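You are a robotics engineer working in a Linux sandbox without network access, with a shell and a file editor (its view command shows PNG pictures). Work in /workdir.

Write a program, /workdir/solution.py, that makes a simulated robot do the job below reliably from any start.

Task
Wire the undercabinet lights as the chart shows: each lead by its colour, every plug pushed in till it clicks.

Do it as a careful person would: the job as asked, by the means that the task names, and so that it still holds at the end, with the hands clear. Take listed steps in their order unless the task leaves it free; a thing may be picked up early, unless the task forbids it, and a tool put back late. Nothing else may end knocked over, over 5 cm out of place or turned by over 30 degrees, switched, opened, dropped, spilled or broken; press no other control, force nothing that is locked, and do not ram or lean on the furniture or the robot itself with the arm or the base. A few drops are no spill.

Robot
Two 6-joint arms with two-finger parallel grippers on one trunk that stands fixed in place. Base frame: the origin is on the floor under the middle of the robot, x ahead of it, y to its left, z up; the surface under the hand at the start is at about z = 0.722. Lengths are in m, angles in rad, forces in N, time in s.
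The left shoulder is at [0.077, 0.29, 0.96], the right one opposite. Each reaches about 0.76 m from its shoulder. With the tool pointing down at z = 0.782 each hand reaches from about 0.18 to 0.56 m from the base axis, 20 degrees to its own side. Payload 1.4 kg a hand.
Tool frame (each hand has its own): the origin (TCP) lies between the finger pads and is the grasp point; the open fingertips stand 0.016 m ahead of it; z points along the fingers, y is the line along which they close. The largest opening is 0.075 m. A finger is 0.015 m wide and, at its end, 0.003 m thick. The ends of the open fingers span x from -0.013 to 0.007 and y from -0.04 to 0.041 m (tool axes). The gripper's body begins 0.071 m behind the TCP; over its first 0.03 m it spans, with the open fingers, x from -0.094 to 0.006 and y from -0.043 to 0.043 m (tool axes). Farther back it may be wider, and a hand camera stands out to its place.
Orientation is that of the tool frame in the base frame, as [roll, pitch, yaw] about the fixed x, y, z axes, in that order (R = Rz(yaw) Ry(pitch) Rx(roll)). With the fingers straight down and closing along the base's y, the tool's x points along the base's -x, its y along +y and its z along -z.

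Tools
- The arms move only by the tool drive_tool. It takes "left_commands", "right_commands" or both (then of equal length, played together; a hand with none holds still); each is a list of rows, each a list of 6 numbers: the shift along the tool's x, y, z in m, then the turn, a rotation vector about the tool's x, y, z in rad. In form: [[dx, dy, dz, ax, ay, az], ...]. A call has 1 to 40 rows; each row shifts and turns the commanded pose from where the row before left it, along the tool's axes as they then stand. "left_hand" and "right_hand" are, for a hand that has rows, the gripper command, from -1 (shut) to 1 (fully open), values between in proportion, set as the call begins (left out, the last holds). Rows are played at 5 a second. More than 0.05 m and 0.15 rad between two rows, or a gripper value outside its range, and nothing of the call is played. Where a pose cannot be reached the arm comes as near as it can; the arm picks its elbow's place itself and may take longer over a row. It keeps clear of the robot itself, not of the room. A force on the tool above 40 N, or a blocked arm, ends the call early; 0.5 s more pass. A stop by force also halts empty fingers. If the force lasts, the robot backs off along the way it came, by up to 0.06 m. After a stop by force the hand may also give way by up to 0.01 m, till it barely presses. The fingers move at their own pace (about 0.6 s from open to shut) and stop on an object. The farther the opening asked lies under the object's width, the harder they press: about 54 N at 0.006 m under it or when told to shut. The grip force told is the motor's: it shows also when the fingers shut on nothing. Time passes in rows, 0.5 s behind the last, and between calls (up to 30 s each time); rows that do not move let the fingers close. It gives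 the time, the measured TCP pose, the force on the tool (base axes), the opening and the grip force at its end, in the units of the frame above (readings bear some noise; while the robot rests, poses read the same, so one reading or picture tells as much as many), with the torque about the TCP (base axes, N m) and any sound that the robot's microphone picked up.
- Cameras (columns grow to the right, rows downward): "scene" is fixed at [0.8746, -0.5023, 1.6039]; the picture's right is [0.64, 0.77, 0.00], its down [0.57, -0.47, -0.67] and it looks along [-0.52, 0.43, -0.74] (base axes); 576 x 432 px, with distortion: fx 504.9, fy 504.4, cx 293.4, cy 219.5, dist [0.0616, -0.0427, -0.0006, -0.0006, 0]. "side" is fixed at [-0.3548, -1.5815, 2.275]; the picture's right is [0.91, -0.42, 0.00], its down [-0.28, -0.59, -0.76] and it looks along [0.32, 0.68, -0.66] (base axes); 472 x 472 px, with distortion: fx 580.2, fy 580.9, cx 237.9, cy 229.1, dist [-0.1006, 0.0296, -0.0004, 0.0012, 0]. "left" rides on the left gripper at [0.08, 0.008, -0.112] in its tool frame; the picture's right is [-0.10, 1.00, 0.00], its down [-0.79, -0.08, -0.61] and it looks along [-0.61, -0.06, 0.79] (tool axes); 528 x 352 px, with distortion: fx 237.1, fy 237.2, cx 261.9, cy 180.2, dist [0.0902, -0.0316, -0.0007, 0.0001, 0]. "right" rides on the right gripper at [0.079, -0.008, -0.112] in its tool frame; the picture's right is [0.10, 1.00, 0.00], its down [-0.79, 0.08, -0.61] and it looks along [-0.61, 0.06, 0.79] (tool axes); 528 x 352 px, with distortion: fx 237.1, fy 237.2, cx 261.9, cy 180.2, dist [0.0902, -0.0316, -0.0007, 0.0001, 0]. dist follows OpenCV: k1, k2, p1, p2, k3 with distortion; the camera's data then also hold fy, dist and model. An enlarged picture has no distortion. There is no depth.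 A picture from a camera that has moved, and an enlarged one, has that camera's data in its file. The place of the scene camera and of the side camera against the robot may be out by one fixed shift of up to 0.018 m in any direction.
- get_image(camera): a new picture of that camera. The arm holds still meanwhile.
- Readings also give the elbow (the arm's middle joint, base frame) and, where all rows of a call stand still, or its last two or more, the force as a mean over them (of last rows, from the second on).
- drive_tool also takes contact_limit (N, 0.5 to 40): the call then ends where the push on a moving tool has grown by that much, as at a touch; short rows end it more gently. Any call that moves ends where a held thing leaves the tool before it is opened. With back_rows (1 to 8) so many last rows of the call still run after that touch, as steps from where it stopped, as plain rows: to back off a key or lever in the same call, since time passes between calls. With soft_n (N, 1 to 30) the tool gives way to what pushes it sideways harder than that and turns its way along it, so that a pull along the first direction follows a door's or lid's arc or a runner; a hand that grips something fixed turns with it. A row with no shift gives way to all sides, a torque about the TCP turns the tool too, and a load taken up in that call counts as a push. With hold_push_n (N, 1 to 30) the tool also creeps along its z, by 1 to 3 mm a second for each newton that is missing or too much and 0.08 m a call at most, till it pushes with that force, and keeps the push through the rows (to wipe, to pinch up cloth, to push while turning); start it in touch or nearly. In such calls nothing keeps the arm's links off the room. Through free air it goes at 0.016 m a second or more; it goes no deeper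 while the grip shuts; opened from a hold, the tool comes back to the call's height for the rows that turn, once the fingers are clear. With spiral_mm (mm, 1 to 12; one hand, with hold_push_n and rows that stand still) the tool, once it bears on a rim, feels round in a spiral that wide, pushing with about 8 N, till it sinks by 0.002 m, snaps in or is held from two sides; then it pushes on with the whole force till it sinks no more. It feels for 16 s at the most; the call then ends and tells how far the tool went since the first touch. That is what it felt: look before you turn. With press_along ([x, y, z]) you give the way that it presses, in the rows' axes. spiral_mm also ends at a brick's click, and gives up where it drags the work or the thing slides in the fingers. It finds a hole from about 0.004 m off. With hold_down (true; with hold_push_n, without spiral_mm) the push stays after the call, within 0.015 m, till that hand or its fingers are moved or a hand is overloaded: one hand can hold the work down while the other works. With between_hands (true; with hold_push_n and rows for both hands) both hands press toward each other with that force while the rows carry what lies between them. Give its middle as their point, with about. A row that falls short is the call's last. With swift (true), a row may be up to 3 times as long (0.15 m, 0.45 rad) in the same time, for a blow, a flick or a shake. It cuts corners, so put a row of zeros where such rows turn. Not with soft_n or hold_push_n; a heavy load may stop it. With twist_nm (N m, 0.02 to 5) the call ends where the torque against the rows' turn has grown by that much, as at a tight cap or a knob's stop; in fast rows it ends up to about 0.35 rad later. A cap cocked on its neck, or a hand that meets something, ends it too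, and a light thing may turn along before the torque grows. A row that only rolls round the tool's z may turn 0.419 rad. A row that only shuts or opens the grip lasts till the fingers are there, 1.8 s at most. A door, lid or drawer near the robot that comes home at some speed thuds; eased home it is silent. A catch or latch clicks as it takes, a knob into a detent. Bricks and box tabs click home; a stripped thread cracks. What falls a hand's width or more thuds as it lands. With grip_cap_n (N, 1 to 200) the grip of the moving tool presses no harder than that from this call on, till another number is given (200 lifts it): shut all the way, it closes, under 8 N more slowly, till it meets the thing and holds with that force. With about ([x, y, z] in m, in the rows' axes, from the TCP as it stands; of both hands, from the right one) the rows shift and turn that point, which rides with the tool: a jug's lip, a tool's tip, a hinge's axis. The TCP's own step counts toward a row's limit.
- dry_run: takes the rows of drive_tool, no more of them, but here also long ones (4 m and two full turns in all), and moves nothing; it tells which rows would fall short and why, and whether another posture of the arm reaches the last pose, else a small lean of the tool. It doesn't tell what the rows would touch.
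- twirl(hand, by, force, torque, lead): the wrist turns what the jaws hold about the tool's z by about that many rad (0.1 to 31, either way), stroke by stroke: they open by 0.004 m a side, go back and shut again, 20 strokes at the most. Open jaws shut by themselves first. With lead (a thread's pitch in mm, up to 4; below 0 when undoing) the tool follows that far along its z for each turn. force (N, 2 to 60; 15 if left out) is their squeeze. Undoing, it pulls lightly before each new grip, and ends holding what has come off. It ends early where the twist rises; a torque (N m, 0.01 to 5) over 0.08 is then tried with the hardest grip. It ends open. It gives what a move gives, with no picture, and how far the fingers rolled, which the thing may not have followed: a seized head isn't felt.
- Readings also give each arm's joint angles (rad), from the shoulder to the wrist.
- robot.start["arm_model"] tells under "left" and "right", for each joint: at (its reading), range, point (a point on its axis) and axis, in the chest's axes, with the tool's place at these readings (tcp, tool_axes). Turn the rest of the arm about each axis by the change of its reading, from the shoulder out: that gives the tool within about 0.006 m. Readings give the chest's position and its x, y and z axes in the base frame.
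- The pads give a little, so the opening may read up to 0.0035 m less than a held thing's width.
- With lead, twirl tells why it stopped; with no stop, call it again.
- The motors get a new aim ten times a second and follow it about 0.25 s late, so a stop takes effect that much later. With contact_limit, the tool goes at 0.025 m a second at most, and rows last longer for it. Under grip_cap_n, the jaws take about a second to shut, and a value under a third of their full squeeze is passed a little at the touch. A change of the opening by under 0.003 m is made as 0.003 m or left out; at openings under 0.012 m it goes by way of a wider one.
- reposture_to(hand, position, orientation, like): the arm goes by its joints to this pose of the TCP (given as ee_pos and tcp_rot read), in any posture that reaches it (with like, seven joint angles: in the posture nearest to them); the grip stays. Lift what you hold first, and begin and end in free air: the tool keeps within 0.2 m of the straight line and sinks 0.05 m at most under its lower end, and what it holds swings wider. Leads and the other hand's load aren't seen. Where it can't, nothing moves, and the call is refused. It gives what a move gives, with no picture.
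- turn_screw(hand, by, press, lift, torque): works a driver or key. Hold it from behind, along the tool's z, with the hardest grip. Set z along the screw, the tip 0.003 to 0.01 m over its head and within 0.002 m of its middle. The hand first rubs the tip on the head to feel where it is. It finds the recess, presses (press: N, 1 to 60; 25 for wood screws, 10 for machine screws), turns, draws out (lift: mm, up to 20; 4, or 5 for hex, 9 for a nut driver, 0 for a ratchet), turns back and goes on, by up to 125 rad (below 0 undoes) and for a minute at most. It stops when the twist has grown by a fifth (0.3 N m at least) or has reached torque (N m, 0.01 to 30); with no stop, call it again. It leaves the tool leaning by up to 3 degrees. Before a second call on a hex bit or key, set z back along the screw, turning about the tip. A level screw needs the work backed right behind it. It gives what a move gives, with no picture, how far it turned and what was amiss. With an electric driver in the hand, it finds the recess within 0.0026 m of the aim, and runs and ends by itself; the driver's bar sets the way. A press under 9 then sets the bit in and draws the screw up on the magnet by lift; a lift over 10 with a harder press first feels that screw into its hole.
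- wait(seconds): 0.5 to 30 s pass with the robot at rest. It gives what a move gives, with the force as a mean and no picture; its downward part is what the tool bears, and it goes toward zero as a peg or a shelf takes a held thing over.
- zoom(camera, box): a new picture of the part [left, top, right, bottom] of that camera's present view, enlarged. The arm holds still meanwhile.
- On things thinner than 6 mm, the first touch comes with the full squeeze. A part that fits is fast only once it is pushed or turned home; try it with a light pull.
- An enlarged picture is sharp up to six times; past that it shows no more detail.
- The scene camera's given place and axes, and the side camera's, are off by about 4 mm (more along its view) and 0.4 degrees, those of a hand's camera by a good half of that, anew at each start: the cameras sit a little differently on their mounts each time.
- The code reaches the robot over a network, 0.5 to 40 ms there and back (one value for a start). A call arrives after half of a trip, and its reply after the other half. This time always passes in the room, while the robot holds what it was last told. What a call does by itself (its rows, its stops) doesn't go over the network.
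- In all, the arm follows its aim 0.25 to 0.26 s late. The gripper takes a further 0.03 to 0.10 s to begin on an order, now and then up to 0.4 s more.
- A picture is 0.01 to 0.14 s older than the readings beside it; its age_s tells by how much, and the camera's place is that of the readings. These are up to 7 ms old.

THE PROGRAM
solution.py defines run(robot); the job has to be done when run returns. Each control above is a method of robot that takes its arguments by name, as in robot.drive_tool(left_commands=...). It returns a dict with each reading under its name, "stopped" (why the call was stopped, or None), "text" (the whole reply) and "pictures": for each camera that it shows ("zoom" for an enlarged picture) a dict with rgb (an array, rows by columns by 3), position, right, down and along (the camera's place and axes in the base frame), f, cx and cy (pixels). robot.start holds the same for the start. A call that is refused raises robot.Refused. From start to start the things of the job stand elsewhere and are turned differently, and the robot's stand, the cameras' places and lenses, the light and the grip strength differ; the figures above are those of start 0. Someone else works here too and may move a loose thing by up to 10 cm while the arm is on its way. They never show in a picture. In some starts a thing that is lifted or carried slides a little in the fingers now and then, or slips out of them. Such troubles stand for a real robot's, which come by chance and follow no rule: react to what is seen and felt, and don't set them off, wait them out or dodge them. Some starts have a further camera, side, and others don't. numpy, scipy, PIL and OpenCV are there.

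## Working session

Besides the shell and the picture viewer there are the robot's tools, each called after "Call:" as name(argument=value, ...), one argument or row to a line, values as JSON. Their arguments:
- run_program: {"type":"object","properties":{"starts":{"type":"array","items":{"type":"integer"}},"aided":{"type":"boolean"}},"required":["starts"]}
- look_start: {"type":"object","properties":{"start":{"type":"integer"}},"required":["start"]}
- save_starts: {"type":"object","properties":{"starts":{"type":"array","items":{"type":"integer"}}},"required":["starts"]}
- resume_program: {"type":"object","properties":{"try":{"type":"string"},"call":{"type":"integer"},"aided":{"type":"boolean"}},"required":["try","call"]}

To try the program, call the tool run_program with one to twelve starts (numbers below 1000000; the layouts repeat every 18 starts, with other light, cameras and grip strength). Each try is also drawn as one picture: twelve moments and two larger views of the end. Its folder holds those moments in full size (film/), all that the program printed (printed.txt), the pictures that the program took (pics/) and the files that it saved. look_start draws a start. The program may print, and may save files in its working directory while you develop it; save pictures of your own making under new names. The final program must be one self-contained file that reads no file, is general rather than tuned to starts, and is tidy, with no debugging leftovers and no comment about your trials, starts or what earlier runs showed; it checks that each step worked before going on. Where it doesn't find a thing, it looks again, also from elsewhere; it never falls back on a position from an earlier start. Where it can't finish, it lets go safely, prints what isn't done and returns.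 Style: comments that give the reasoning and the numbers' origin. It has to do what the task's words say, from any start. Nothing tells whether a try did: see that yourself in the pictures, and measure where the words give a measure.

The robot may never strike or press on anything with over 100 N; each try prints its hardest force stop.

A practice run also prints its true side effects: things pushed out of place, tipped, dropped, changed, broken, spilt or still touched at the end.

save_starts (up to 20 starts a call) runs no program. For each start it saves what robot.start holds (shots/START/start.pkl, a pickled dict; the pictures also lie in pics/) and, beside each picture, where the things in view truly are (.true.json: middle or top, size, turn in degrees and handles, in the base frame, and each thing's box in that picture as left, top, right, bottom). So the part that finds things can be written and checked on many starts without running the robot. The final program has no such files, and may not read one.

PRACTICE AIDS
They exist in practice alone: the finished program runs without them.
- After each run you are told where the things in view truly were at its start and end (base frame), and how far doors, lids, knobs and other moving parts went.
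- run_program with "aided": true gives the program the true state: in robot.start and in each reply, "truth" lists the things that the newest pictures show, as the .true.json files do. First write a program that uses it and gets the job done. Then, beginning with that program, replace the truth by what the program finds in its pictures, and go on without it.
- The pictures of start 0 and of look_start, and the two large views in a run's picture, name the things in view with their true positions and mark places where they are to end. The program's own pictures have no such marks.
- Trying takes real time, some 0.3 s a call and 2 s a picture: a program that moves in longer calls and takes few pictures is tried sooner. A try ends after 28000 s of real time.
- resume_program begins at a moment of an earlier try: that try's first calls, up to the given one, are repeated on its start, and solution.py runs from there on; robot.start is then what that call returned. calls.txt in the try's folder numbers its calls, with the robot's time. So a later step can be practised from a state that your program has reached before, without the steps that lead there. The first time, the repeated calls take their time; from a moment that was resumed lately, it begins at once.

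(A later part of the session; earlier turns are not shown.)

```bash
cd /workdir; cat src/d_arm.py
```

```text
# ---------------------------------------------------------------------------
# An arm: its kinematics, what its camera has taught about its errors, its moves
# ---------------------------------------------------------------------------


class Trouble(Exception):
    """A step didn't work out; the job looks again and tries anew."""


JOINTS = [0, 1, 3, 4, 5, 6]  # the readings list seven joints, of which the third is fixed
MAX_OPENING = 0.075
CRUISE_HEIGHT = 0.11  # of the TCP; the fingertips then clear the units by 4 cm

# The true tool pose is the read one plus errors, which are learnt from pictures of the board. With their
# spread before any picture: joint zero offsets, joint sag per metre of lever, the board's place and turn
# against the shoulder, the camera's turn on its mount, a rest that changes as the arm moves, and the
# readings' noise, which is new after each move.
OFFSETS, SAG, SHIFT, TILT, MOUNT, REST, NOISE = (
    slice(a, b) for a, b in ((0, 6), (6, 12), (12, 15), (15, 18), (18, 21), (21, 27), (27, 33)))
ERROR_SPREAD = np.array([0.05] * 6 + [0.08] * 6 + [0.02, 0.02, 0.01] + [0.015, 0.015, 0.05] + [0.005] * 3
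                        + [0.001] * 3 + [0.004] * 3 + [0.001] * 6)

# The robot's own shoulder slab in the base frame, and balls (centre, radius) in the tool frame that cover the
# camera, the gripper's body and the wrist. They match the poses that dry_run tells as falling short.
SLAB = np.array([[-0.2, -0.6, 0.75], [0.155, 0.6, 0.85]])
HAND_BALLS = np.array([(0.08, 0, -0.112, 0.038), (-0.044, 0, -0.10, 0.058), (-0.044, 0, -0.17, 0.058)])

# N m per rad of each joint, from how far the joints give way under a push.
STIFFNESS = np.array([330, 330, 330, 13, 12.5, 12.5])


class Arm:
    def __init__(self, robot, side, board):
        self.robot, self.side, self.to_base, self.from_base = robot, side, board, inverse(board)
        start = robot.start
        model = start["arm_model"][side]
        chest = self.from_base @ pose(start["chest position"], np.array(start["chest axes"]).T)
        self.zero, self.limits = np.array(model["at"])[JOINTS], np.array(model["range"])[JOINTS]
        self.points = place(chest, np.array(model["point"])[JOINTS])
        self.axes = np.array(model["axis"])[JOINTS] @ chest[:3, :3].T
        self.axes /= np.linalg.norm(self.axes, axis=1, keepdims=True)
        self.home = chest @ pose(model["tcp"], np.array(model["tool_axes"]).T)
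        self.home[:3, :3] = Rotation.from_matrix(self.home[:3, :3]).as_matrix()
        self.errors, self.doubt = np.zeros(len(ERROR_SPREAD)), np.diag(ERROR_SPREAD ** 2)
        self.joints = self.zero
        self.take(start)
        self.mount = inverse(self.read) @ self.from_base @ camera_pose(start["pictures"][side])

    # -- kinematics

    def chain(self, joints):
        """The tool pose that these joint angles would read as, and its Jacobian."""
        rotation, shift, axes, points = np.eye(3), np.zeros(3), [], []
        for axis, point, angle in zip(self.axes, self.points, joints - self.zero):
            axes.append(rotation @ axis)
            points.append(rotation @ point + shift)
            rotation = rotation @ turn(axis * angle)
            shift = points[-1] - rotation @ point
        tool = pose(shift, rotation) @ self.home
        return tool, np.vstack([np.cross(axes, tool[:3, 3] - np.array(points)).T, np.transpose(axes)])

    def solve(self, reading, joints):
        """Joint angles near the given ones at which the tool reads so, or None."""
        for _ in range(30):
            tool, jacobian = self.chain(joints)
            miss = np.r_[reading[:3, 3] - tool[:3, 3], rotation_vector(reading[:3, :3] @ tool[:3, :3].T)]
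            if np.abs(miss).max() < 2e-4:
                return joints
            step = np.linalg.solve(jacobian.T @ jacobian + 1e-5 * np.eye(6), jacobian.T @ miss)
            joints = joints + step * min(1, 0.5 / np.abs(step).max())
        return None

    def guess(self, tool):
        """A posture to start solving from: the start's, swung toward the tool and rolled to its heading."""
        azimuth, joints = self.azimuth(tool[:3, 3]), self.zero.copy()
        swing = azimuth - self.azimuth(self.home[:3, 3])
        joints[0] += swing * self.axes[0, 2]
        joints[5] += (self.angles(tool)[0] - self.angles(self.home)[0] - swing) * self.axes[5, 2]
        return joints

    def azimuth(self, position):
        return math.atan2(position[1] - self.points[0, 1], position[0] - self.points[0, 0])

    def angles(self, tool):
        """Heading, pitch and roll, with the heading counted the way that the wrist can get there."""
        angles, azimuth = hand_angles(tool), self.azimuth(tool[:3, 3])
        angles[0] = azimuth + wrapped(angles[0] - azimuth)
        return angles

    # -- errors

    def error_at(self, joints):
        """The twist from the read to the true tool pose, and how it depends on the errors."""
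        tool, jacobian = self.chain(joints)
        lever = jacobian[2]
        arm = np.cross(np.eye(3), tool[:3, 3] - self.points[1]).T
        slope = np.hstack([jacobian, jacobian * lever, np.eye(6)[:, :3], np.vstack([arm, np.eye(3)]),
                           np.vstack([np.zeros((3, 3)), tool[:3, :3]]), np.eye(6), jacobian])
        bent = self.chain(joints + self.errors[OFFSETS] + self.errors[SAG] * lever)[0]
        return difference(nudged(bent, slope[:, SHIFT.start:] @ self.errors[SHIFT.start:]), tool), slope

    def reading_for(self, tool, joints=None):
        """What the arm reads when the tool is truly at that pose, and its joints there (None if out of reach)."""
        if joints is None:
            joints = self.guess(tool)
        reading = tool
        for _ in range(3):
            reading = nudged(tool, -self.error_at(joints)[0])
            joints = self.solve(reading, joints)
            if joints is None:
                break
        return reading, joints

    def allows(self, reading, joints, margin):
        """Whether the joints are margin rad inside their ranges, and the hand is clear of the robot."""
        if joints is None or (joints < self.limits[:, 0] + margin).any() or (joints > self.limits[:, 1] - margin).any():
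            return False
        balls = place(self.to_base @ reading, HAND_BALLS[:, :3])
        return bool((gap_to_box(balls, *SLAB) > HAND_BALLS[:, 3] + 0.1 * margin).all())

    def reaches(self, *tools, margin=0.06):
        return all(self.allows(*self.reading_for(tool), margin) for tool in tools)

    def pressing(self, tool, point, force):
        """The command, and its joints, that makes the tool push along x at that point with that force.

        The wrist is far softer than the shoulder, so a command straight ahead would tip the plug and jam it.
        Each joint is instead aimed beyond its place by the torque that the push takes, over its stiffness.
        """
        reading, joints = self.reading_for(tool)
        if joints is None:
            return reading, None
        unloaded, jacobian = self.chain(joints)
        push = np.array([force, 0, 0])
        joints = joints + jacobian.T @ np.r_[push, np.cross(point - tool[:3, 3], push)] / STIFFNESS
        return nudged(reading, difference(self.chain(joints)[0], unloaded)), joints

    def take(self, reply):
        """Take over the readings of a reply."""
        self.reply, before = reply, self.joints
        self.joints = np.array(reply[self.side + "_joint angles"])[JOINTS]
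        self.read = self.from_base @ pose(reply[self.side + "_ee_pos"],
                                          Rotation.from_euler("xyz", reply[self.side + "_tcp_rot"]).as_matrix())
        self.width = reply[self.side + "_width"]
        self.force = self.from_base[:3, :3] @ reply[self.side + "_contact_force"]
        keep = np.ones(len(self.errors))
        keep[REST] = math.exp(-np.linalg.norm(self.joints - before) / 0.6)  # the rest holds only nearby
        keep[NOISE] = np.array_equal(self.joints, before)
        self.errors = self.errors * keep
        self.doubt = self.doubt * np.outer(keep, keep) + np.diag((1 - keep ** 2) * ERROR_SPREAD ** 2)
        self.tool = nudged(self.read, self.error_at(self.joints)[0])

    # -- looking

    def look(self, around=None, magnify=3):
        """A picture from the hand's camera; with around, an enlarged one about that point."""
        if around is None:
            picture = self.robot.get_image(camera=self.side)["pictures"][self.side]
        else:
            whole = self.robot.start["pictures"][self.side]
            size = np.array(whole["rgb"].shape[1::-1])
            middle = View(whole, self.tool @ self.mount).pixels(around)
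            corner = np.clip(middle - size / magnify / 2, 0, size - size / magnify)
            box = [int(value) for value in (*corner, *(corner + size / magnify))]
            picture = self.robot.zoom(camera=self.side, box=box)["pictures"]["zoom"]
        # An enlarged picture may come with axes of its own.
        given = self.from_base @ camera_pose(picture)
        own = pose(self.mount[:3, 3], self.read[:3, :3].T @ given[:3, :3])
        view = View(picture, self.tool @ own)
        view.picture, view.mount = picture, own
        view.width = self.width  #D
        return view

    def learn(self, view):
        """Fit the board in a view taken at the present pose and update the errors (a Kalman step)."""
        view.hide_gripper(view.mount, self.width)
        slope = self.error_at(self.joints)[1]
        covariance = slope @ self.doubt @ slope.T
        # Fit the board's place against the tool, so that the twist is about the TCP, like the errors'.
        about = pose(self.tool[:3, 3])
        spread = view.focal[0] * math.sqrt(np.trace(covariance[3:, 3:]) + np.trace(covariance[:3, :3]) / 0.2 ** 2)
        starts = [np.eye(4)]
        if spread > 6:
            cameras = [view.camera @ pose((0, 0, nearer), turn([0, 0, spin]))
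                       for spin in (-0.08, -0.04, 0, 0.04, 0.08) for nearer in (-0.02, 0, 0.02)]
            starts += [view.camera @ inverse(camera) for _, camera in match_board(view, cameras, 0.22)[:3]]
        reaches = (12, 8, 5, 3, 2) if spread > 6 else (6, 4, 2.5, 2)
        fit = max((fit_board(view, about, covariance, reaches, start @ about, inverse(about)) for start in starts),
                  key=lambda fit: fit.count)
        if fit.count < 60 or fit.share < 0.45:
            say('learn failed', fit.count, round(fit.share, 2)); keep('nolearn', view)  #D
            return False
        twist = difference(about @ inverse(fit.frame) @ self.tool, self.tool)
        say('learn', fit.count, round(fit.share, 2), round(spread, 1), mm(twist))  #D
        gain = self.doubt @ slope.T @ np.linalg.inv(covariance)
        goal = nudged(self.tool, twist)
        self.doubt = self.doubt - gain @ (covariance - fit.covariance) @ gain.T
        for _ in range(3):  # the model is slightly curved, so the step is repeated on what is left
            self.errors = self.errors + gain @ difference(goal, self.tool)
            self.take(self.reply)
        view.camera = self.tool @ view.mount
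        return True

    def measure(self, held):
        """A held plug's pose by a picture alone; under load the arm bends beyond what its joints read."""
        before = self.errors, self.doubt
        self.doubt = self.doubt.copy()
        self.doubt[REST, REST] += np.diag([0.003] * 3 + [0.01] * 3) ** 2
        self.learn(self.look())
        plug = self.tool @ held
        self.errors, self.doubt = before
        self.take(self.reply)
        return plug

    # -- moving

    def path(self, goals, step):
        """The readings, one a row, that lead through the goals in straight lines.

        Where a line leaves the arm's reach, the joints take the direct way to its next point in reach.
        """
        readings, joints, last = [], self.joints, self.tool
        for goal in goals:
            first, second = self.angles(last), self.angles(goal)
            way = goal[:3, 3] - last[:3, 3]
            count = max(1, math.ceil(max(np.linalg.norm(way) / step, np.linalg.norm(second - first) / 0.12)))
            skipped = 0
            for part in np.arange(1, count + 1) / count:
                tool = hand_pose(last[:3, 3] + part * way, *(first + part * (second - first)))
                reading, ahead = self.reading_for(tool, joints)
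                if not self.allows(reading, ahead, 0):
                    skipped += 2
                    continue
                readings += [self.chain(joints + (ahead - joints) * k / (skipped + 1))[0] for k in range(1, skipped + 1)]
                readings.append(reading)
                joints, skipped = ahead, 0
            if skipped:
                raise Trouble("a place is out of the %s arm's reach" % self.side)
            last = goal
        return readings

    def drive(self, readings, opening=None, rest=2, start=None, **options):
        """Go through the readings. The rows begin at the read pose, so the command keeps its lead over it."""
        rows, last = [], self.read if start is None else start
        for reading in readings:
            twist = difference(reading, last)
            count = 1 + int(max(np.linalg.norm(twist[:3]) / 0.045, np.linalg.norm(twist[3:]) / 0.14))
            for _ in range(count):
                rows.append((twist.reshape(2, 3) @ last[:3, :3] / count).ravel().tolist())
                last = nudged(last, twist / count)
        rows += [[0.0] * 6] * rest
        if opening is not None:
            options[self.side + "_hand"] = 2 * opening / MAX_OPENING - 1
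        for first in range(0, len(rows), 40):
            self.take(self.robot.drive_tool(**{self.side + "_commands": rows[first:first + 40]}, **options))
            if self.reply["stopped"]:
                say("STOPPED", extra(self.reply))  #D
                return False
        return True

    def move(self, *goals, step=0.025, **options):
        if not self.drive(self.path(goals, step), **options):
            raise Trouble("the %s arm was stopped: %s" % (self.side, self.reply["stopped"]))

    def settle(self, goal, tolerance):
        """Take out the soft joints' lag. Gives the distance that is left."""
        for _ in range(3):
            miss = difference(goal, self.tool)
            if np.linalg.norm(miss[:3]) < tolerance and np.linalg.norm(miss[3:]) < 0.02:
                break
            self.move(nudged(self.tool, 0.85 * miss), rest=1)
        return np.linalg.norm(difference(goal, self.tool)[:3])

    def grip(self, opening):
        self.drive([], opening, rest=4)

    def above(self, tool, height):
        """A pose in reach over the tool at that height or more, leaning differently where it must."""
        heading, pitch, _ = self.angles(tool)
        spot = np.array([*tool[:2, 3], max(height, tool[2, 3])])
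        azimuth = self.azimuth(spot)
        for inward in (0, 0.03, -0.03, 0.06):
            for lean in (0, 0.15, -0.15, 0.3, -0.3, 0.45, -0.45, 0.6):
                raised = hand_pose(spot - inward * np.array([math.cos(azimuth), math.sin(azimuth), 0]), heading, pitch + lean)
                if self.reaches(raised, margin=0.02):
                    return raised
        raise Trouble("the %s arm finds no way up" % self.side)

    def leaning_out(self, position, heading, lean):
        """A tool pose with the fingers leant away from the shoulder, which lets the hand rise higher."""
        azimuth = self.azimuth(position)
        tilt = turn(lean * np.array([math.sin(azimuth), -math.cos(azimuth), 0]))
        return pose(position, tilt @ hand_pose(position, heading)[:3, :3])

    def travel(self, goal, height=CRUISE_HEIGHT, **options):
        """Go up, across and down."""
        self.move(self.above(self.tool, height), self.above(goal, height), goal, step=0.035, **options)
```

```bash
cd /workdir; cat src/e_job.py
```

```text
# ---------------------------------------------------------------------------
# Grips
# ---------------------------------------------------------------------------

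LYING = BODY_HALF[2]  # the height of a plug's axis on the table
HOVER = pose((0, 0, -0.045))  # from a grip to the pose from which the hand has its last look


def grip_on_plug(backward, pitch):
    """The tool's pose in the plug's frame. A forward grip has the camera on the cord's side.

    The fingertips end 1.5 mm above the plug's underside. In a forward grip they are 4 mm behind its
    middle, so that the fingers, which widen upward, stay clear of the socket's face.
    """
    tool = hand_pose((0, 0, 0), math.pi if backward else 0, pitch)
    corners = place(tool, [(0.006, 0, 0.016), (-0.007, 0, 0.016)])
    along = 0 if backward else -0.004
    return shifted(tool, [along - corners[:, 0].mean(), 0, 0.0015 - LYING - corners[:, 2].min()])


def clear_of_board(tool, opening):
    """Whether fingers and camera keep off the board and its units."""
    points = []
    for hull in np.array(finger_hulls(opening)[:2]):
        points += [hull[:4] + part * (hull[4:] - hull[:4]) for part in np.linspace(0, 1, 9)]
    points, balls = place(tool, np.vstack(points)), place(tool, HAND_BALLS[:, :3])
    return all(gap_to_box(points, low, high).min() > 0.001 and (gap_to_box(balls, low, high) > HAND_BALLS[:, 3]).all()
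               for low, high, _ in BOXES)


def room_beside(plug, points):
    """How far from the plug's axis the nearest of these table points lies, where the fingers come down."""
    local = place(inverse(plug), np.c_[points, np.zeros(len(points))])
    beside = np.sort(np.abs(local[np.abs(local[:, 0] + 0.002) < 0.011, 1]))
    return beside[2] if len(beside) > 2 else math.inf  # one or two points may be grain


# ---------------------------------------------------------------------------
# The job
# ---------------------------------------------------------------------------

SIDES = {"left": 1, "right": -1}
TOUCHING, SEATED = -BODY_HALF[0] - PIN_LENGTH, -BODY_HALF[0]  # x of a plug's middle at the face and when home
MOST_PUSH = 22


def find_board(robot):
    """The board's frame in the base frame. The median of three cameras outvotes one that an arm blinds."""
    frames = [locate_board(robot.start["pictures"][camera]).frame for camera in ("scene", "left", "right")]
    x, y, heading = np.median([(frame[0, 3], frame[1, 3], heading_of(frame)) for frame in frames], 0)
    return flat(x, y, TABLE_HEIGHT, heading)


def at_socket(socket, x, roll=0.0):
    return pose((x, SOCKET_Y[socket], SOCKET_Z), turn([roll, 0, 0]))


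class Sight:
    """What a look over the table showed: one lead's loose plugs, and table points of every colour."""

    def __init__(self, colour):
        self.colour, self.found = colour, []
        self.points = {name: np.zeros((0, 2)) for name in CHART}

    def add(self, view):
        masks = colour_masks(view.rgb)
        for name, mask in masks.items():
            rows, columns = np.nonzero(mask & (view.hidden == 0))
            self.points[name] = np.vstack([self.points[name], view.on_level(np.stack([columns, rows], 1), 0.003)[:, :2]])
        self.found += spot_plugs(view, self.colour, masks[self.colour])

    def plugs(self):
        plugs = []
        for score, plug in sorted(self.found, key=lambda entry: -entry[0]):
            if score > 0.95 and all(np.linalg.norm(plug[:3, 3] - other[:3, 3]) > 0.018 for other in plugs):
                plugs.append(plug)
        return plugs

    def others(self):
        return np.vstack([points for name, points in self.points.items() if name != self.colour])


class Job:
    def __init__(self, robot):
        self.robot = robot
        board = find_board(robot)
        say("board", show(board))  #D
        self.arms = {side: Arm(robot, side, board) for side in SIDES}
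        self.seated, self.calibrated, self.active = set(), set(), None

    # -- getting ready

    def park(self, arm):
        arm.travel(arm.from_base @ hand_pose((0.29, 0.45 * SIDES[arm.side], 0.93), 0.5 * SIDES[arm.side]))

    def use(self, side):
        """Give the table to that arm."""
        arm = self.arms[side]
        if self.active is not arm:
            self.park(self.arms["left" if side == "right" else "right"])
            self.active = arm
        if side not in self.calibrated:
            self.calibrate(arm)
            self.calibrated.add(side)
        return arm

    def calibrate(self, arm):
        """Learn the arm's errors from views of the board in postures like those of the job."""
        sign = SIDES[arm.side]
        pictures = [self.robot.start["pictures"][arm.side]]
        for y, heading in ((0.42, 0.3), (0.25, 0)):
            arm.travel(arm.from_base @ hand_pose((0.29, y * sign, 0.92), heading * sign))
            pictures.append(arm.look().picture)
        mount = mount_from_fingertips(pictures, arm.mount, arm.width)
        say("mount", None if mount is None else mm(difference(mount, arm.mount)))  #D
        arm.mount = arm.mount if mount is None else mount
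        learnt = 0
        for x, y, z, heading, pitch in ((-0.12, 0.12, 0.2, 0, 0.1), (-0.11, 0.27, 0.14, -0.8, 0.2), (-0.09, 0.12, 0.13, 0.7, 0.1),
                                        (-0.07, 0.12, 0.11, 0, 0.45), (-0.06, 0.31, 0.11, -1.6, 0)):
            arm.travel(arm.above(hand_pose((x, y * sign, z), heading * sign, pitch), z))
            learnt += arm.learn(arm.look())
        if learnt < 3:
            raise Trouble("the %s camera doesn't find the board" % arm.side)

    # -- finding plugs

    def overlook(self, arm, around=None, magnify=3):
        """A view in which the gripper and the plugs that are already in their sockets are left out."""
        view = arm.look(around, magnify)
        view.hide_gripper(view.mount, arm.width)
        for socket in self.seated:
            view.hide(place(at_socket(socket, SEATED), box_corners(-BODY_HALF - 0.004, BODY_HALF + 0.004)))
        return view

    def survey(self, arm, colour, count):
        """Look over the arm's side of the table, and farther afield till count loose plugs are seen."""
        sight, sign = Sight(colour), SIDES[arm.side]
        for index, (x, y) in enumerate(((-0.2, 0.16), (-0.2, 0.46), (-0.06, 0.5), (-0.08, 0.2), (-0.2, -0.1), (-0.28, 0.32))):
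            if index >= 2 and len(sight.plugs()) >= count:
                break
            arm.travel(arm.above(hand_pose((x, y * sign, 0.23)), 0.23), opening=0)
            view = self.overlook(arm)
            arm.learn(view)
            sight.add(view)
            keep("survey", view, sight.plugs(), False)  #D
        say("SURVEY", colour, *[show(p)[[0, 1, 3]] for p in sight.plugs()], [round(s, 2) for s, _ in sight.found], "truth", *truth_plugs(self.robot.last, arm, colour))  #D
        return sight

    def spot(self, arm, colour, near):
        """Look closely at a plug that lies about there."""
        view = self.overlook(arm, near[:3, 3], 2.5)
        frames = [frame for _, frame in spot_plugs(view, colour, colour_masks(view.rgb)[colour])]
        if not frames:
            keep("gone", view, [], False)  #D
            raise Trouble("the %s plug is no longer where it was seen" % colour)
        rough = min(frames, key=lambda frame: np.linalg.norm(frame[:3, 3] - near[:3, 3]))
        fit = fit_plug(view, colour, rough, np.diag([0.005, 0.005, 0.001, 0.1, 0.05, 0.15]) ** 2, 0.003)
        say("spot", colour, show(near)[[0, 1, 3]], show(fit.frame), fit.count, round(fit.share, 2), "truth", *truth_plugs(self.robot.last, arm, colour)); keep("spot", view, [fit.frame], False)  #D
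        plug = flat(*fit.frame[:2, 3], LYING, heading_of(fit.frame))
        if fit.share < 0.4 or np.linalg.norm(plug[:3, 3] - near[:3, 3]) > 0.025 or plug[:3, 0] @ near[:3, 0] < 0.8:
            raise Trouble("the %s plug doesn't lie as it was seen" % colour)
        return plug

    def in_hand(self, arm, colour, held):
        """The plug's pose in the tool frame, from a close look; it may have slid in the fingers."""
        view = arm.look(place(arm.tool, held[:3, 3] + 0.008 * held[:3, 0]), 3.5)
        own = View(view.picture, view.mount)
        covariance = np.diag([0.002, 0.001, 0.002, 0.01, 0.08, 0.01]) ** 2
        fit = fit_plug(own, colour, held, covariance, 0.003, gripped=True)
        if fit.share < 0.7:
            starts = [nudged(held, [x, 0, z, 0, tilt, 0]) for x, z in ((-0.005, 0), (0.005, 0), (0, 0.004), (0, 0)) for tilt in (-0.3, 0, 0.3)]
            fit = max((fit_plug(own, colour, held, 9 * covariance, 0.003, start, True) for start in starts), key=lambda fit: fit.share)
        say("inhand", mm(difference(fit.frame, held)), fit.count, round(fit.share, 2)); keep("held", view, [arm.tool @ fit.frame])  #D
        if fit.share < 0.45:
            raise Trouble("the %s plug isn't in the fingers as it should be" % colour)
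        return fit.frame, view

    # -- choosing grips

    def takes(self, arm, plug, grip, opening):
        tool = plug @ grip
        return arm.reaches(tool, tool @ HOVER) and clear_of_board(tool, opening)

    def roll_for(self, arm, socket, held):
        """The least roll about the plug's axis with which the arm can push it home, or None."""
        for roll in (0, 0.15, 0.3, 0.45):
            roll *= -SIDES[arm.side]
            gate, home = (at_socket(socket, x, roll) @ inverse(held) for x in (-0.06, SEATED))
            if arm.reaches(gate, home, margin=0.1) and arm.allows(*arm.pressing(home, place(home, held[:3, 3]), MOST_PUSH), 0.03):
                return roll
        return None

    def plugging_grip(self, arm, plug, socket, opening):
        """A forward grip in which the plug can be both picked up and pushed in, or None."""
        for pitch in (0.45, 0.55, 0.35, 0.27):
            grip = grip_on_plug(False, pitch)
            if self.takes(arm, plug, grip, opening) and self.roll_for(arm, socket, inverse(grip)) is not None:
                return grip
        return None

    def turning_grip(self, arm, plug, opening):
        for backward in (True, False):
            for pitch in (-0.15, 0, -0.3, 0.15, 0.3, -0.45, 0.45, 0.6):
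                grip = grip_on_plug(backward, pitch)
                if self.takes(arm, plug, grip, opening):
                    return grip
        return None

    # -- handling plugs

    def pick(self, arm, colour, plug, grip, opening):
        arm.travel(plug @ grip @ HOVER, opening=opening)
        plug = self.spot(arm, colour, plug)
        goal = plug @ grip
        over = shifted(goal, [0, 0, 0.016])
        arm.move(over, step=0.015, rest=1)
        arm.settle(over, 0.0015)
        arm.move(goal, step=0.008, rest=1)
        arm.settle(goal, 0.0015)
        held = inverse(arm.tool) @ plug
        arm.grip(0)
        say("closed", arm.width, mm(difference(arm.tool, goal)), arm.force.round(1))  #D
        if not 0.011 < arm.width < 0.0148:
            raise Trouble("the fingers closed on something other than the %s plug alone" % colour)
        held[1, 3] = 0  # the fingers centre it
        return held

    def hang_and_turn(self, arm, over, heading):
        """Lift the lead by its plug till it hangs free, and turn the hand to that heading."""
        first, spot = arm.angles(arm.tool)[0], arm.tool[:3, 3]
        top = np.array([*over, 0.44])
        last = arm.azimuth(top) + wrapped(heading - arm.azimuth(top))
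        first = np.clip(first, arm.azimuth(top) - 1.8, arm.azimuth(top) + 1.8)
        arm.move(arm.above(arm.tool, 0.07), arm.leaning_out((spot + top) / 2, first, 0.25), arm.leaning_out(top, first, 0.75),
                 arm.leaning_out(top, last, 0.75), step=0.02, rest=8)
        snap(self.robot, "hang"); say("hang", showh(arm.tool), *truth_plugs(self.robot.last, arm, self.colour))  #D

    def lay_out(self, arm, held, goal):
        """Lay the hanging lead on the table, drawing it toward the goal for the held plug."""
        tool, top = goal @ inverse(held), arm.tool[:3, 3]
        heading = arm.angles(arm.tool)[0]
        low = arm.above(tool, 0.1)
        arm.move(arm.leaning_out([*(0.85 * top[:2] + 0.15 * low[:2, 3]), 0.33], heading, 0.45), low, step=0.02)

    def set_down(self, arm, held, goal):
        tool = shifted(goal, [0, 0, 0.002]) @ inverse(held)
        arm.move(shifted(tool, [0, 0, 0.015]))
        arm.move(tool, step=0.008)
        arm.grip(0.03)
        arm.move(shifted(arm.tool, [0, 0, 0.03]), rest=0)

    def landing(self, arm, held, sight, anchor):
        """A free place where the plug can be set down so that a forward grip reaches it."""
        sign, others = SIDES[arm.side], sight.others()
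        options = []
        for x in (-0.11, -0.085, -0.135):
            for y in sign * np.arange(0.04, 0.45, 0.03):
                spots = [(x, y)] if anchor is not None else [(x, y), (-0.075, y + sign * 0.2)]
                room = min(np.sort(np.r_[np.linalg.norm(others - spot, axis=1), [1] * 4])[3] for spot in spots)
                if anchor is None or 0.1 < math.dist((x, y), anchor) < 0.28:
                    options.append((min(room, 0.06) - 0.05 * abs(y) - 0.1 * abs(x + 0.11), x, y))
        for _, x, y in sorted(options, reverse=True):
            way = -sign
            if anchor is not None:
                way = 1 if wrapped(heading_of(arm.tool @ held) - arm.azimuth(arm.tool[:3, 3])) > 0 else -1
            for offset in (1.15, 1.3, 1.45):
                goal = flat(x, y, LYING, arm.azimuth((x, y)) + way * offset)
                if self.takes(arm, goal, inverse(held), 0.03):
                    return goal
        raise Trouble("there is no place to turn the %s plug" % sight.colour)

    def plug_in(self, arm, colour, held, socket):
        roll = self.roll_for(arm, socket, held)
        if roll is None:
            raise Trouble("the %s arm can't reach %s in this grip" % (arm.side, socket))
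        aim = np.zeros(3)

        def tool_at(x):
            return shifted(at_socket(socket, x, roll), aim) @ inverse(held)

        def report(text):  #D
            say(text, mm(difference(arm.tool @ held, shifted(at_socket(socket, 0, roll), aim))), arm.force.round(1), extra(arm.reply))  #D

        arm.move(arm.above(arm.tool, 0.08), arm.above(tool_at(-0.07), 0.08), tool_at(-0.062))
        for _ in range(4):
            arm.move(tool_at(-0.054), rest=1)
            arm.move(tool_at(-0.047), rest=1)
            arm.move(tool_at(-0.041))
            arm.learn(arm.look())
            held, view = self.in_hand(arm, colour, held)
            hole = fit_socket(view, socket)
            aim = hole.frame[:3, 3] - at_socket(socket, 0)[:3, 3] if hole.share > 0.5 else np.zeros(3)
            say("hole", socket, roll, (aim * 1e3).round(2), hole.share); report("gate")  #D
            for x in (-0.036, -0.032, -0.029):
                arm.move(tool_at(x), rest=1)
            arm.learn(arm.look())
            report("gate2")  #D
            arm.move(tool_at(-0.026), tool_at(-0.0215), rest=1)
            report("touch")  #D
            command, x = arm.read, (arm.tool @ held)[0, 3]

            def press(x, force):
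                nonlocal command
                tool = tool_at(x)
                goal = arm.pressing(tool, place(tool, held[:3, 3]), force)[0]
                went = arm.drive([nudged(command, difference(goal, command) / 2), goal], start=command, rest=1)
                command = goal if went else arm.read
                report("push %.0f" % force)  #D
                return (arm.tool @ held)[0, 3]

            clicked, force = False, 0
            while force < MOST_PUSH and not clicked and not arm.reply["stopped"]:
                force += 2
                x = press(x + 0.0005, force)
                clicked = "snap" in arm.reply["text"]
                if force == 8 and not clicked:
                    depth = arm.measure(held)
                    say("depth", mm(difference(depth, shifted(at_socket(socket, 0, roll), aim))))  #D
                    if depth[0, 3] < TOUCHING + 0.0008:
                        break
            if clicked and not arm.reply["stopped"]:
                force = min(force + 2, MOST_PUSH)
                x = press(x, force)
            if not arm.reply["stopped"]:
                for part in (0.6, 0.25, 0):
                    x = press(min(x, SEATED) if clicked else x - 0.001, part * force)
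            if clicked:
                say("SEATED", socket, force, mm(difference(arm.measure(held), shifted(at_socket(socket, 0, roll), aim))))  #D
                arm.grip(0.028)
                arm.move(arm.tool @ pose((0, 0, -0.04)), step=0.015)
                self.check(arm, colour, socket, roll)
                return
            arm.move(tool_at(-0.035), tool_at(-0.06), step=0.008)
        raise Trouble("the %s plug doesn't go into %s" % (colour, socket))

    def check(self, arm, colour, socket, roll=0.0):
        arm.learn(arm.look())
        home = at_socket(socket, SEATED, roll)
        view = arm.look(home[:3, 3])
        view.hide_gripper(view.mount, arm.width)
        fit = fit_plug(view, colour, home, np.diag([0.005, 0.0005, 0.0005, 0.2, 0.05, 0.05]) ** 2, 0.005)
        say("check", socket, mm(difference(fit.frame, home)), round(fit.share, 2)); keep("check", view, [fit.frame])  #D
        self.seated.add(socket)

    # -- a lead

    def advance(self, colour):
        """Look at a lead and take the next step with it."""
        self.colour = colour  #D
        sockets = [socket for socket in CHART[colour] if socket not in self.seated]
        sign = 1 if SOCKET_Y[CHART[colour][1]] > 0 else -1
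        arm = self.use("left" if sign > 0 else "right")
        sight = self.survey(arm, colour, len(sockets))
        plugs = sorted(sight.plugs()[:len(sockets)], key=lambda plug: sign * plug[1, 3])
        if not plugs:
            raise Trouble("no loose %s plug is in sight" % colour)
        opening = 0.032
        laid_out = len(sockets) == 1 or all(abs(heading_of(plug)) < 2.2 for plug in plugs[1:])
        if laid_out:
            grip = self.plugging_grip(arm, plugs[0], sockets[0], opening)
            if grip is not None:
                return self.plug_in(arm, colour, self.pick(arm, colour, plugs[0], grip, opening), sockets[0])
        for plug in plugs[::-1]:
            grip = self.turning_grip(arm, plug, opening)
            if grip is not None:
                held = self.pick(arm, colour, plug, grip, opening)
                anchor = None if len(sockets) == 2 else (-0.04, SOCKET_Y[CHART[colour][0]])
                goal = self.landing(arm, held, sight, anchor)
                say("landing", show(goal))  #D
                if anchor is None:
                    self.hang_and_turn(arm, (-0.075, goal[1, 3] + sign * 0.14), arm.angles(goal @ inverse(held))[0])
                    self.lay_out(arm, held, goal)
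                else:
                    arm.travel(arm.above(goal @ inverse(held), 0.06), 0.06)
                return self.set_down(arm, held, goal)
        raise Trouble("no grip reaches a %s plug" % colour)

    def recover(self):
        arm = self.active
        arm.grip(0.03)
        arm.move(arm.above(arm.tool, CRUISE_HEIGHT))

    def run(self):
        for colour in ("green", "yellow", "blue", "red"):
            for _ in range(6):
                if set(CHART[colour]) <= self.seated:
                    break
                try:
                    self.advance(colour)
                except Trouble as trouble:
                    say("TROUBLE", trouble); snap(self.robot, "trouble")  #D
                    self.recover()
        self.park(self.active)
        say("END", sorted(self.seated), CALLS); snap(self.robot, "end")  #D


def run(robot):
    robot = Counted(robot)  #D
    Job(robot).run()
```

```bash
cd /workdir; cat tmp/t13.py; echo ------; cat tmp/t14.py; echo -----; cat tmp/mont.py; ls runs/015_start0 | head -30; ls runs/015_start0/*.pkl | wc -l; ls runs/015_start0/*.pkl | xargs -n1 basename | tr '\n' ' '; nproc; free -g
```

```text
exec(open('tmp/lib.py').read())
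ims=[];lab=[]
def col(n): return 'green' if n<80 else 'yellow' if n<492 else 'blue' if n<593 else 'red'
for f in sorted(glob.glob('runs/015_start0/v*_spot.pkl')):
    n=int(f.split('/')[-1][1:4]);c=col(n);v=loadv(f);v.hide_gripper(v.mount,v.width)
    sp=spot_plugs(v,c,colour_masks(v.rgb)[c]);s,r=min(sp,key=lambda e:np.linalg.norm(e[1][:3,3]-v.frames[0][:3,3]))
    t=time.time();fit=fit_lying_plug(v,c,r);print(n,c,round(s,2),show(fit.frame),fit.count,round(fit.share,2),round(time.time()-t,2))
    if n in (51,105,144,421,532,618,656,21): ims.append(over(v,fit.frame,c,4,(50,60)));lab.append(str(n))
mont(ims,'tmp/m1.png',4,1,lab)
for f in sorted(glob.glob('runs/015_start0/v*_survey.pkl')):
    n=int(f.split('/')[-1][1:4]);c=col(n)
    if n<50 or 565<n<620:
        v=loadv(f);v.hide_gripper(v.mount,v.width);print(n,[(round(s,2),show(p)[[0,1,3]].tolist()) for s,p in spot_plugs(v,c,colour_masks(v.rgb)[c])])
------
exec(open('tmp/lib.py').read())
ims=[]
for n in (17,19,597,652):
    v=loadv(glob.glob('runs/015_start0/v%03d_survey.pkl'%n)[0]);v.hide_gripper(v.mount,v.width)
    m=colour_masks(v.rgb);im=(v.rgb[...,::-1]*0.5).astype(np.uint8)
    for c,k in (('red',(0,0,255)),('blue',(255,80,0)),('green',(0,255,0)),('yellow',(0,255,255))): im[m[c]]=k
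    im[v.hidden>0]//=3
    ims.append(im)
mont(ims,'tmp/m1.png',2,1.5)
-----
import sys,cv2,numpy as np
def mont(files,out,cols,scale=1.0,labels=None):
    ims=[cv2.imread(f) if isinstance(f,str) else f for f in files]
    ims=[cv2.resize(i,None,fx=scale,fy=scale,interpolation=cv2.INTER_AREA if scale<1 else cv2.INTER_CUBIC) for i in ims]
    h=max(i.shape[0] for i in ims);w=max(i.shape[1] for i in ims)
    rows=(len(ims)+cols-1)//cols
    M=np.zeros((rows*h,cols*w,3),np.uint8)
    for k,i in enumerate(ims):
        r,c=divmod(k,cols);M[r*h:r*h+i.shape[0],c*w:c*w+i.shape[1]]=i
        t=labels[k] if labels else (files[k][-26:] if isinstance(files[k],str) else str(k))
        cv2.putText(M,t,(c*w+3,r*h+14),0,0.45,(0,0,0),3);cv2.putText(M,t,(c*w+3,r*h+14),0,0.45,(0,255,255),1)
    cv2.imwrite(out,M)
if __name__=='__main__':
    mont(sys.argv[4:],sys.argv[1],int(sys.argv[2]),float(sys.argv[3]))
calls.txt
film
film.png
log.txt
pics
printed.txt
s027_hang.jpg
s039_trouble.jpg
s052_trouble.jpg
s061_trouble.jpg
s070_trouble.jpg
s079_trouble.jpg
s094_hang.jpg
s227_trouble.jpg
s318_trouble.jpg
s413_trouble.jpg
s521_hang.jpg
s572_trouble.jpg
s579_trouble.jpg
s586_trouble.jpg
s593_trouble.jpg
s607_hang.jpg
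s738_trouble.jpg
s835_trouble.jpg
s878_end.jpg
solution.py
v017_survey.jpg
v017_survey.pkl
v019_survey.jpg
v019_survey.pkl
99
v017_survey.pkl v019_survey.pkl v021_spot.pkl v034_survey.pkl v036_survey.pkl v038_survey.pkl v043_survey.pkl v045_survey.pkl v047_survey.pkl v049_survey.pkl v051_spot.pkl v056_survey.pkl v058_survey.pkl v060_survey.pkl v065_survey.pkl v067_survey.pkl v069_survey.pkl v074_survey.pkl v076_survey.pkl v078_survey.pkl v083_survey.pkl v085_survey.pkl v087_spot.pkl v101_survey.pkl v103_survey.pkl v105_spot.pkl v115_held.pkl v138_check.pkl v140_survey.pkl v142_survey.pkl v144_spot.pkl v155_held.pkl v174_held.pkl v193_held.pkl v212_held.pkl v231_survey.pkl v233_survey.pkl v235_spot.pkl v246_held.pkl v265_held.pkl v284_held.pkl v303_held.pkl v322_survey.pkl v324_survey.pkl v326_spot.pkl v341_held.pkl v360_held.pkl v379_held.pkl v398_held.pkl v417_survey.pkl v419_survey.pkl v421_spot.pkl v431_held.pkl v450_held.pkl v469_held.pkl v490_check.pkl v507_survey.pkl v509_survey.pkl v511_spot.pkl v528_survey.pkl v530_survey.pkl v532_spot.pkl v546_held.pkl v567_check.pkl v569_survey.pkl v571_survey.pkl v576_survey.pkl v578_survey.pkl v583_survey.pkl v585_survey.pkl v590_survey.pkl v592_survey.pkl v597_survey.pkl v599_survey.pkl v601_spot.pkl v614_survey.pkl v616_survey.pkl v618_spot.pkl v629_held.pkl v650_check.pkl v652_survey.pkl v654_survey.pkl v656_spot.pkl v666_held.pkl v685_held.pkl v704_held.pkl v723_held.pkl v742_survey.pkl v744_survey.pkl v746_spot.pkl v759_held.pkl v782_held.pkl v801_held.pkl v820_held.pkl v839_survey.pkl v841_survey.pkl v843_spot.pkl v856_held.pkl v876_check.pkl 2
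               total        used        free      shared  buff/cache   available
Mem:               3           0           3           0           0           3
Swap:              0           0           0
```

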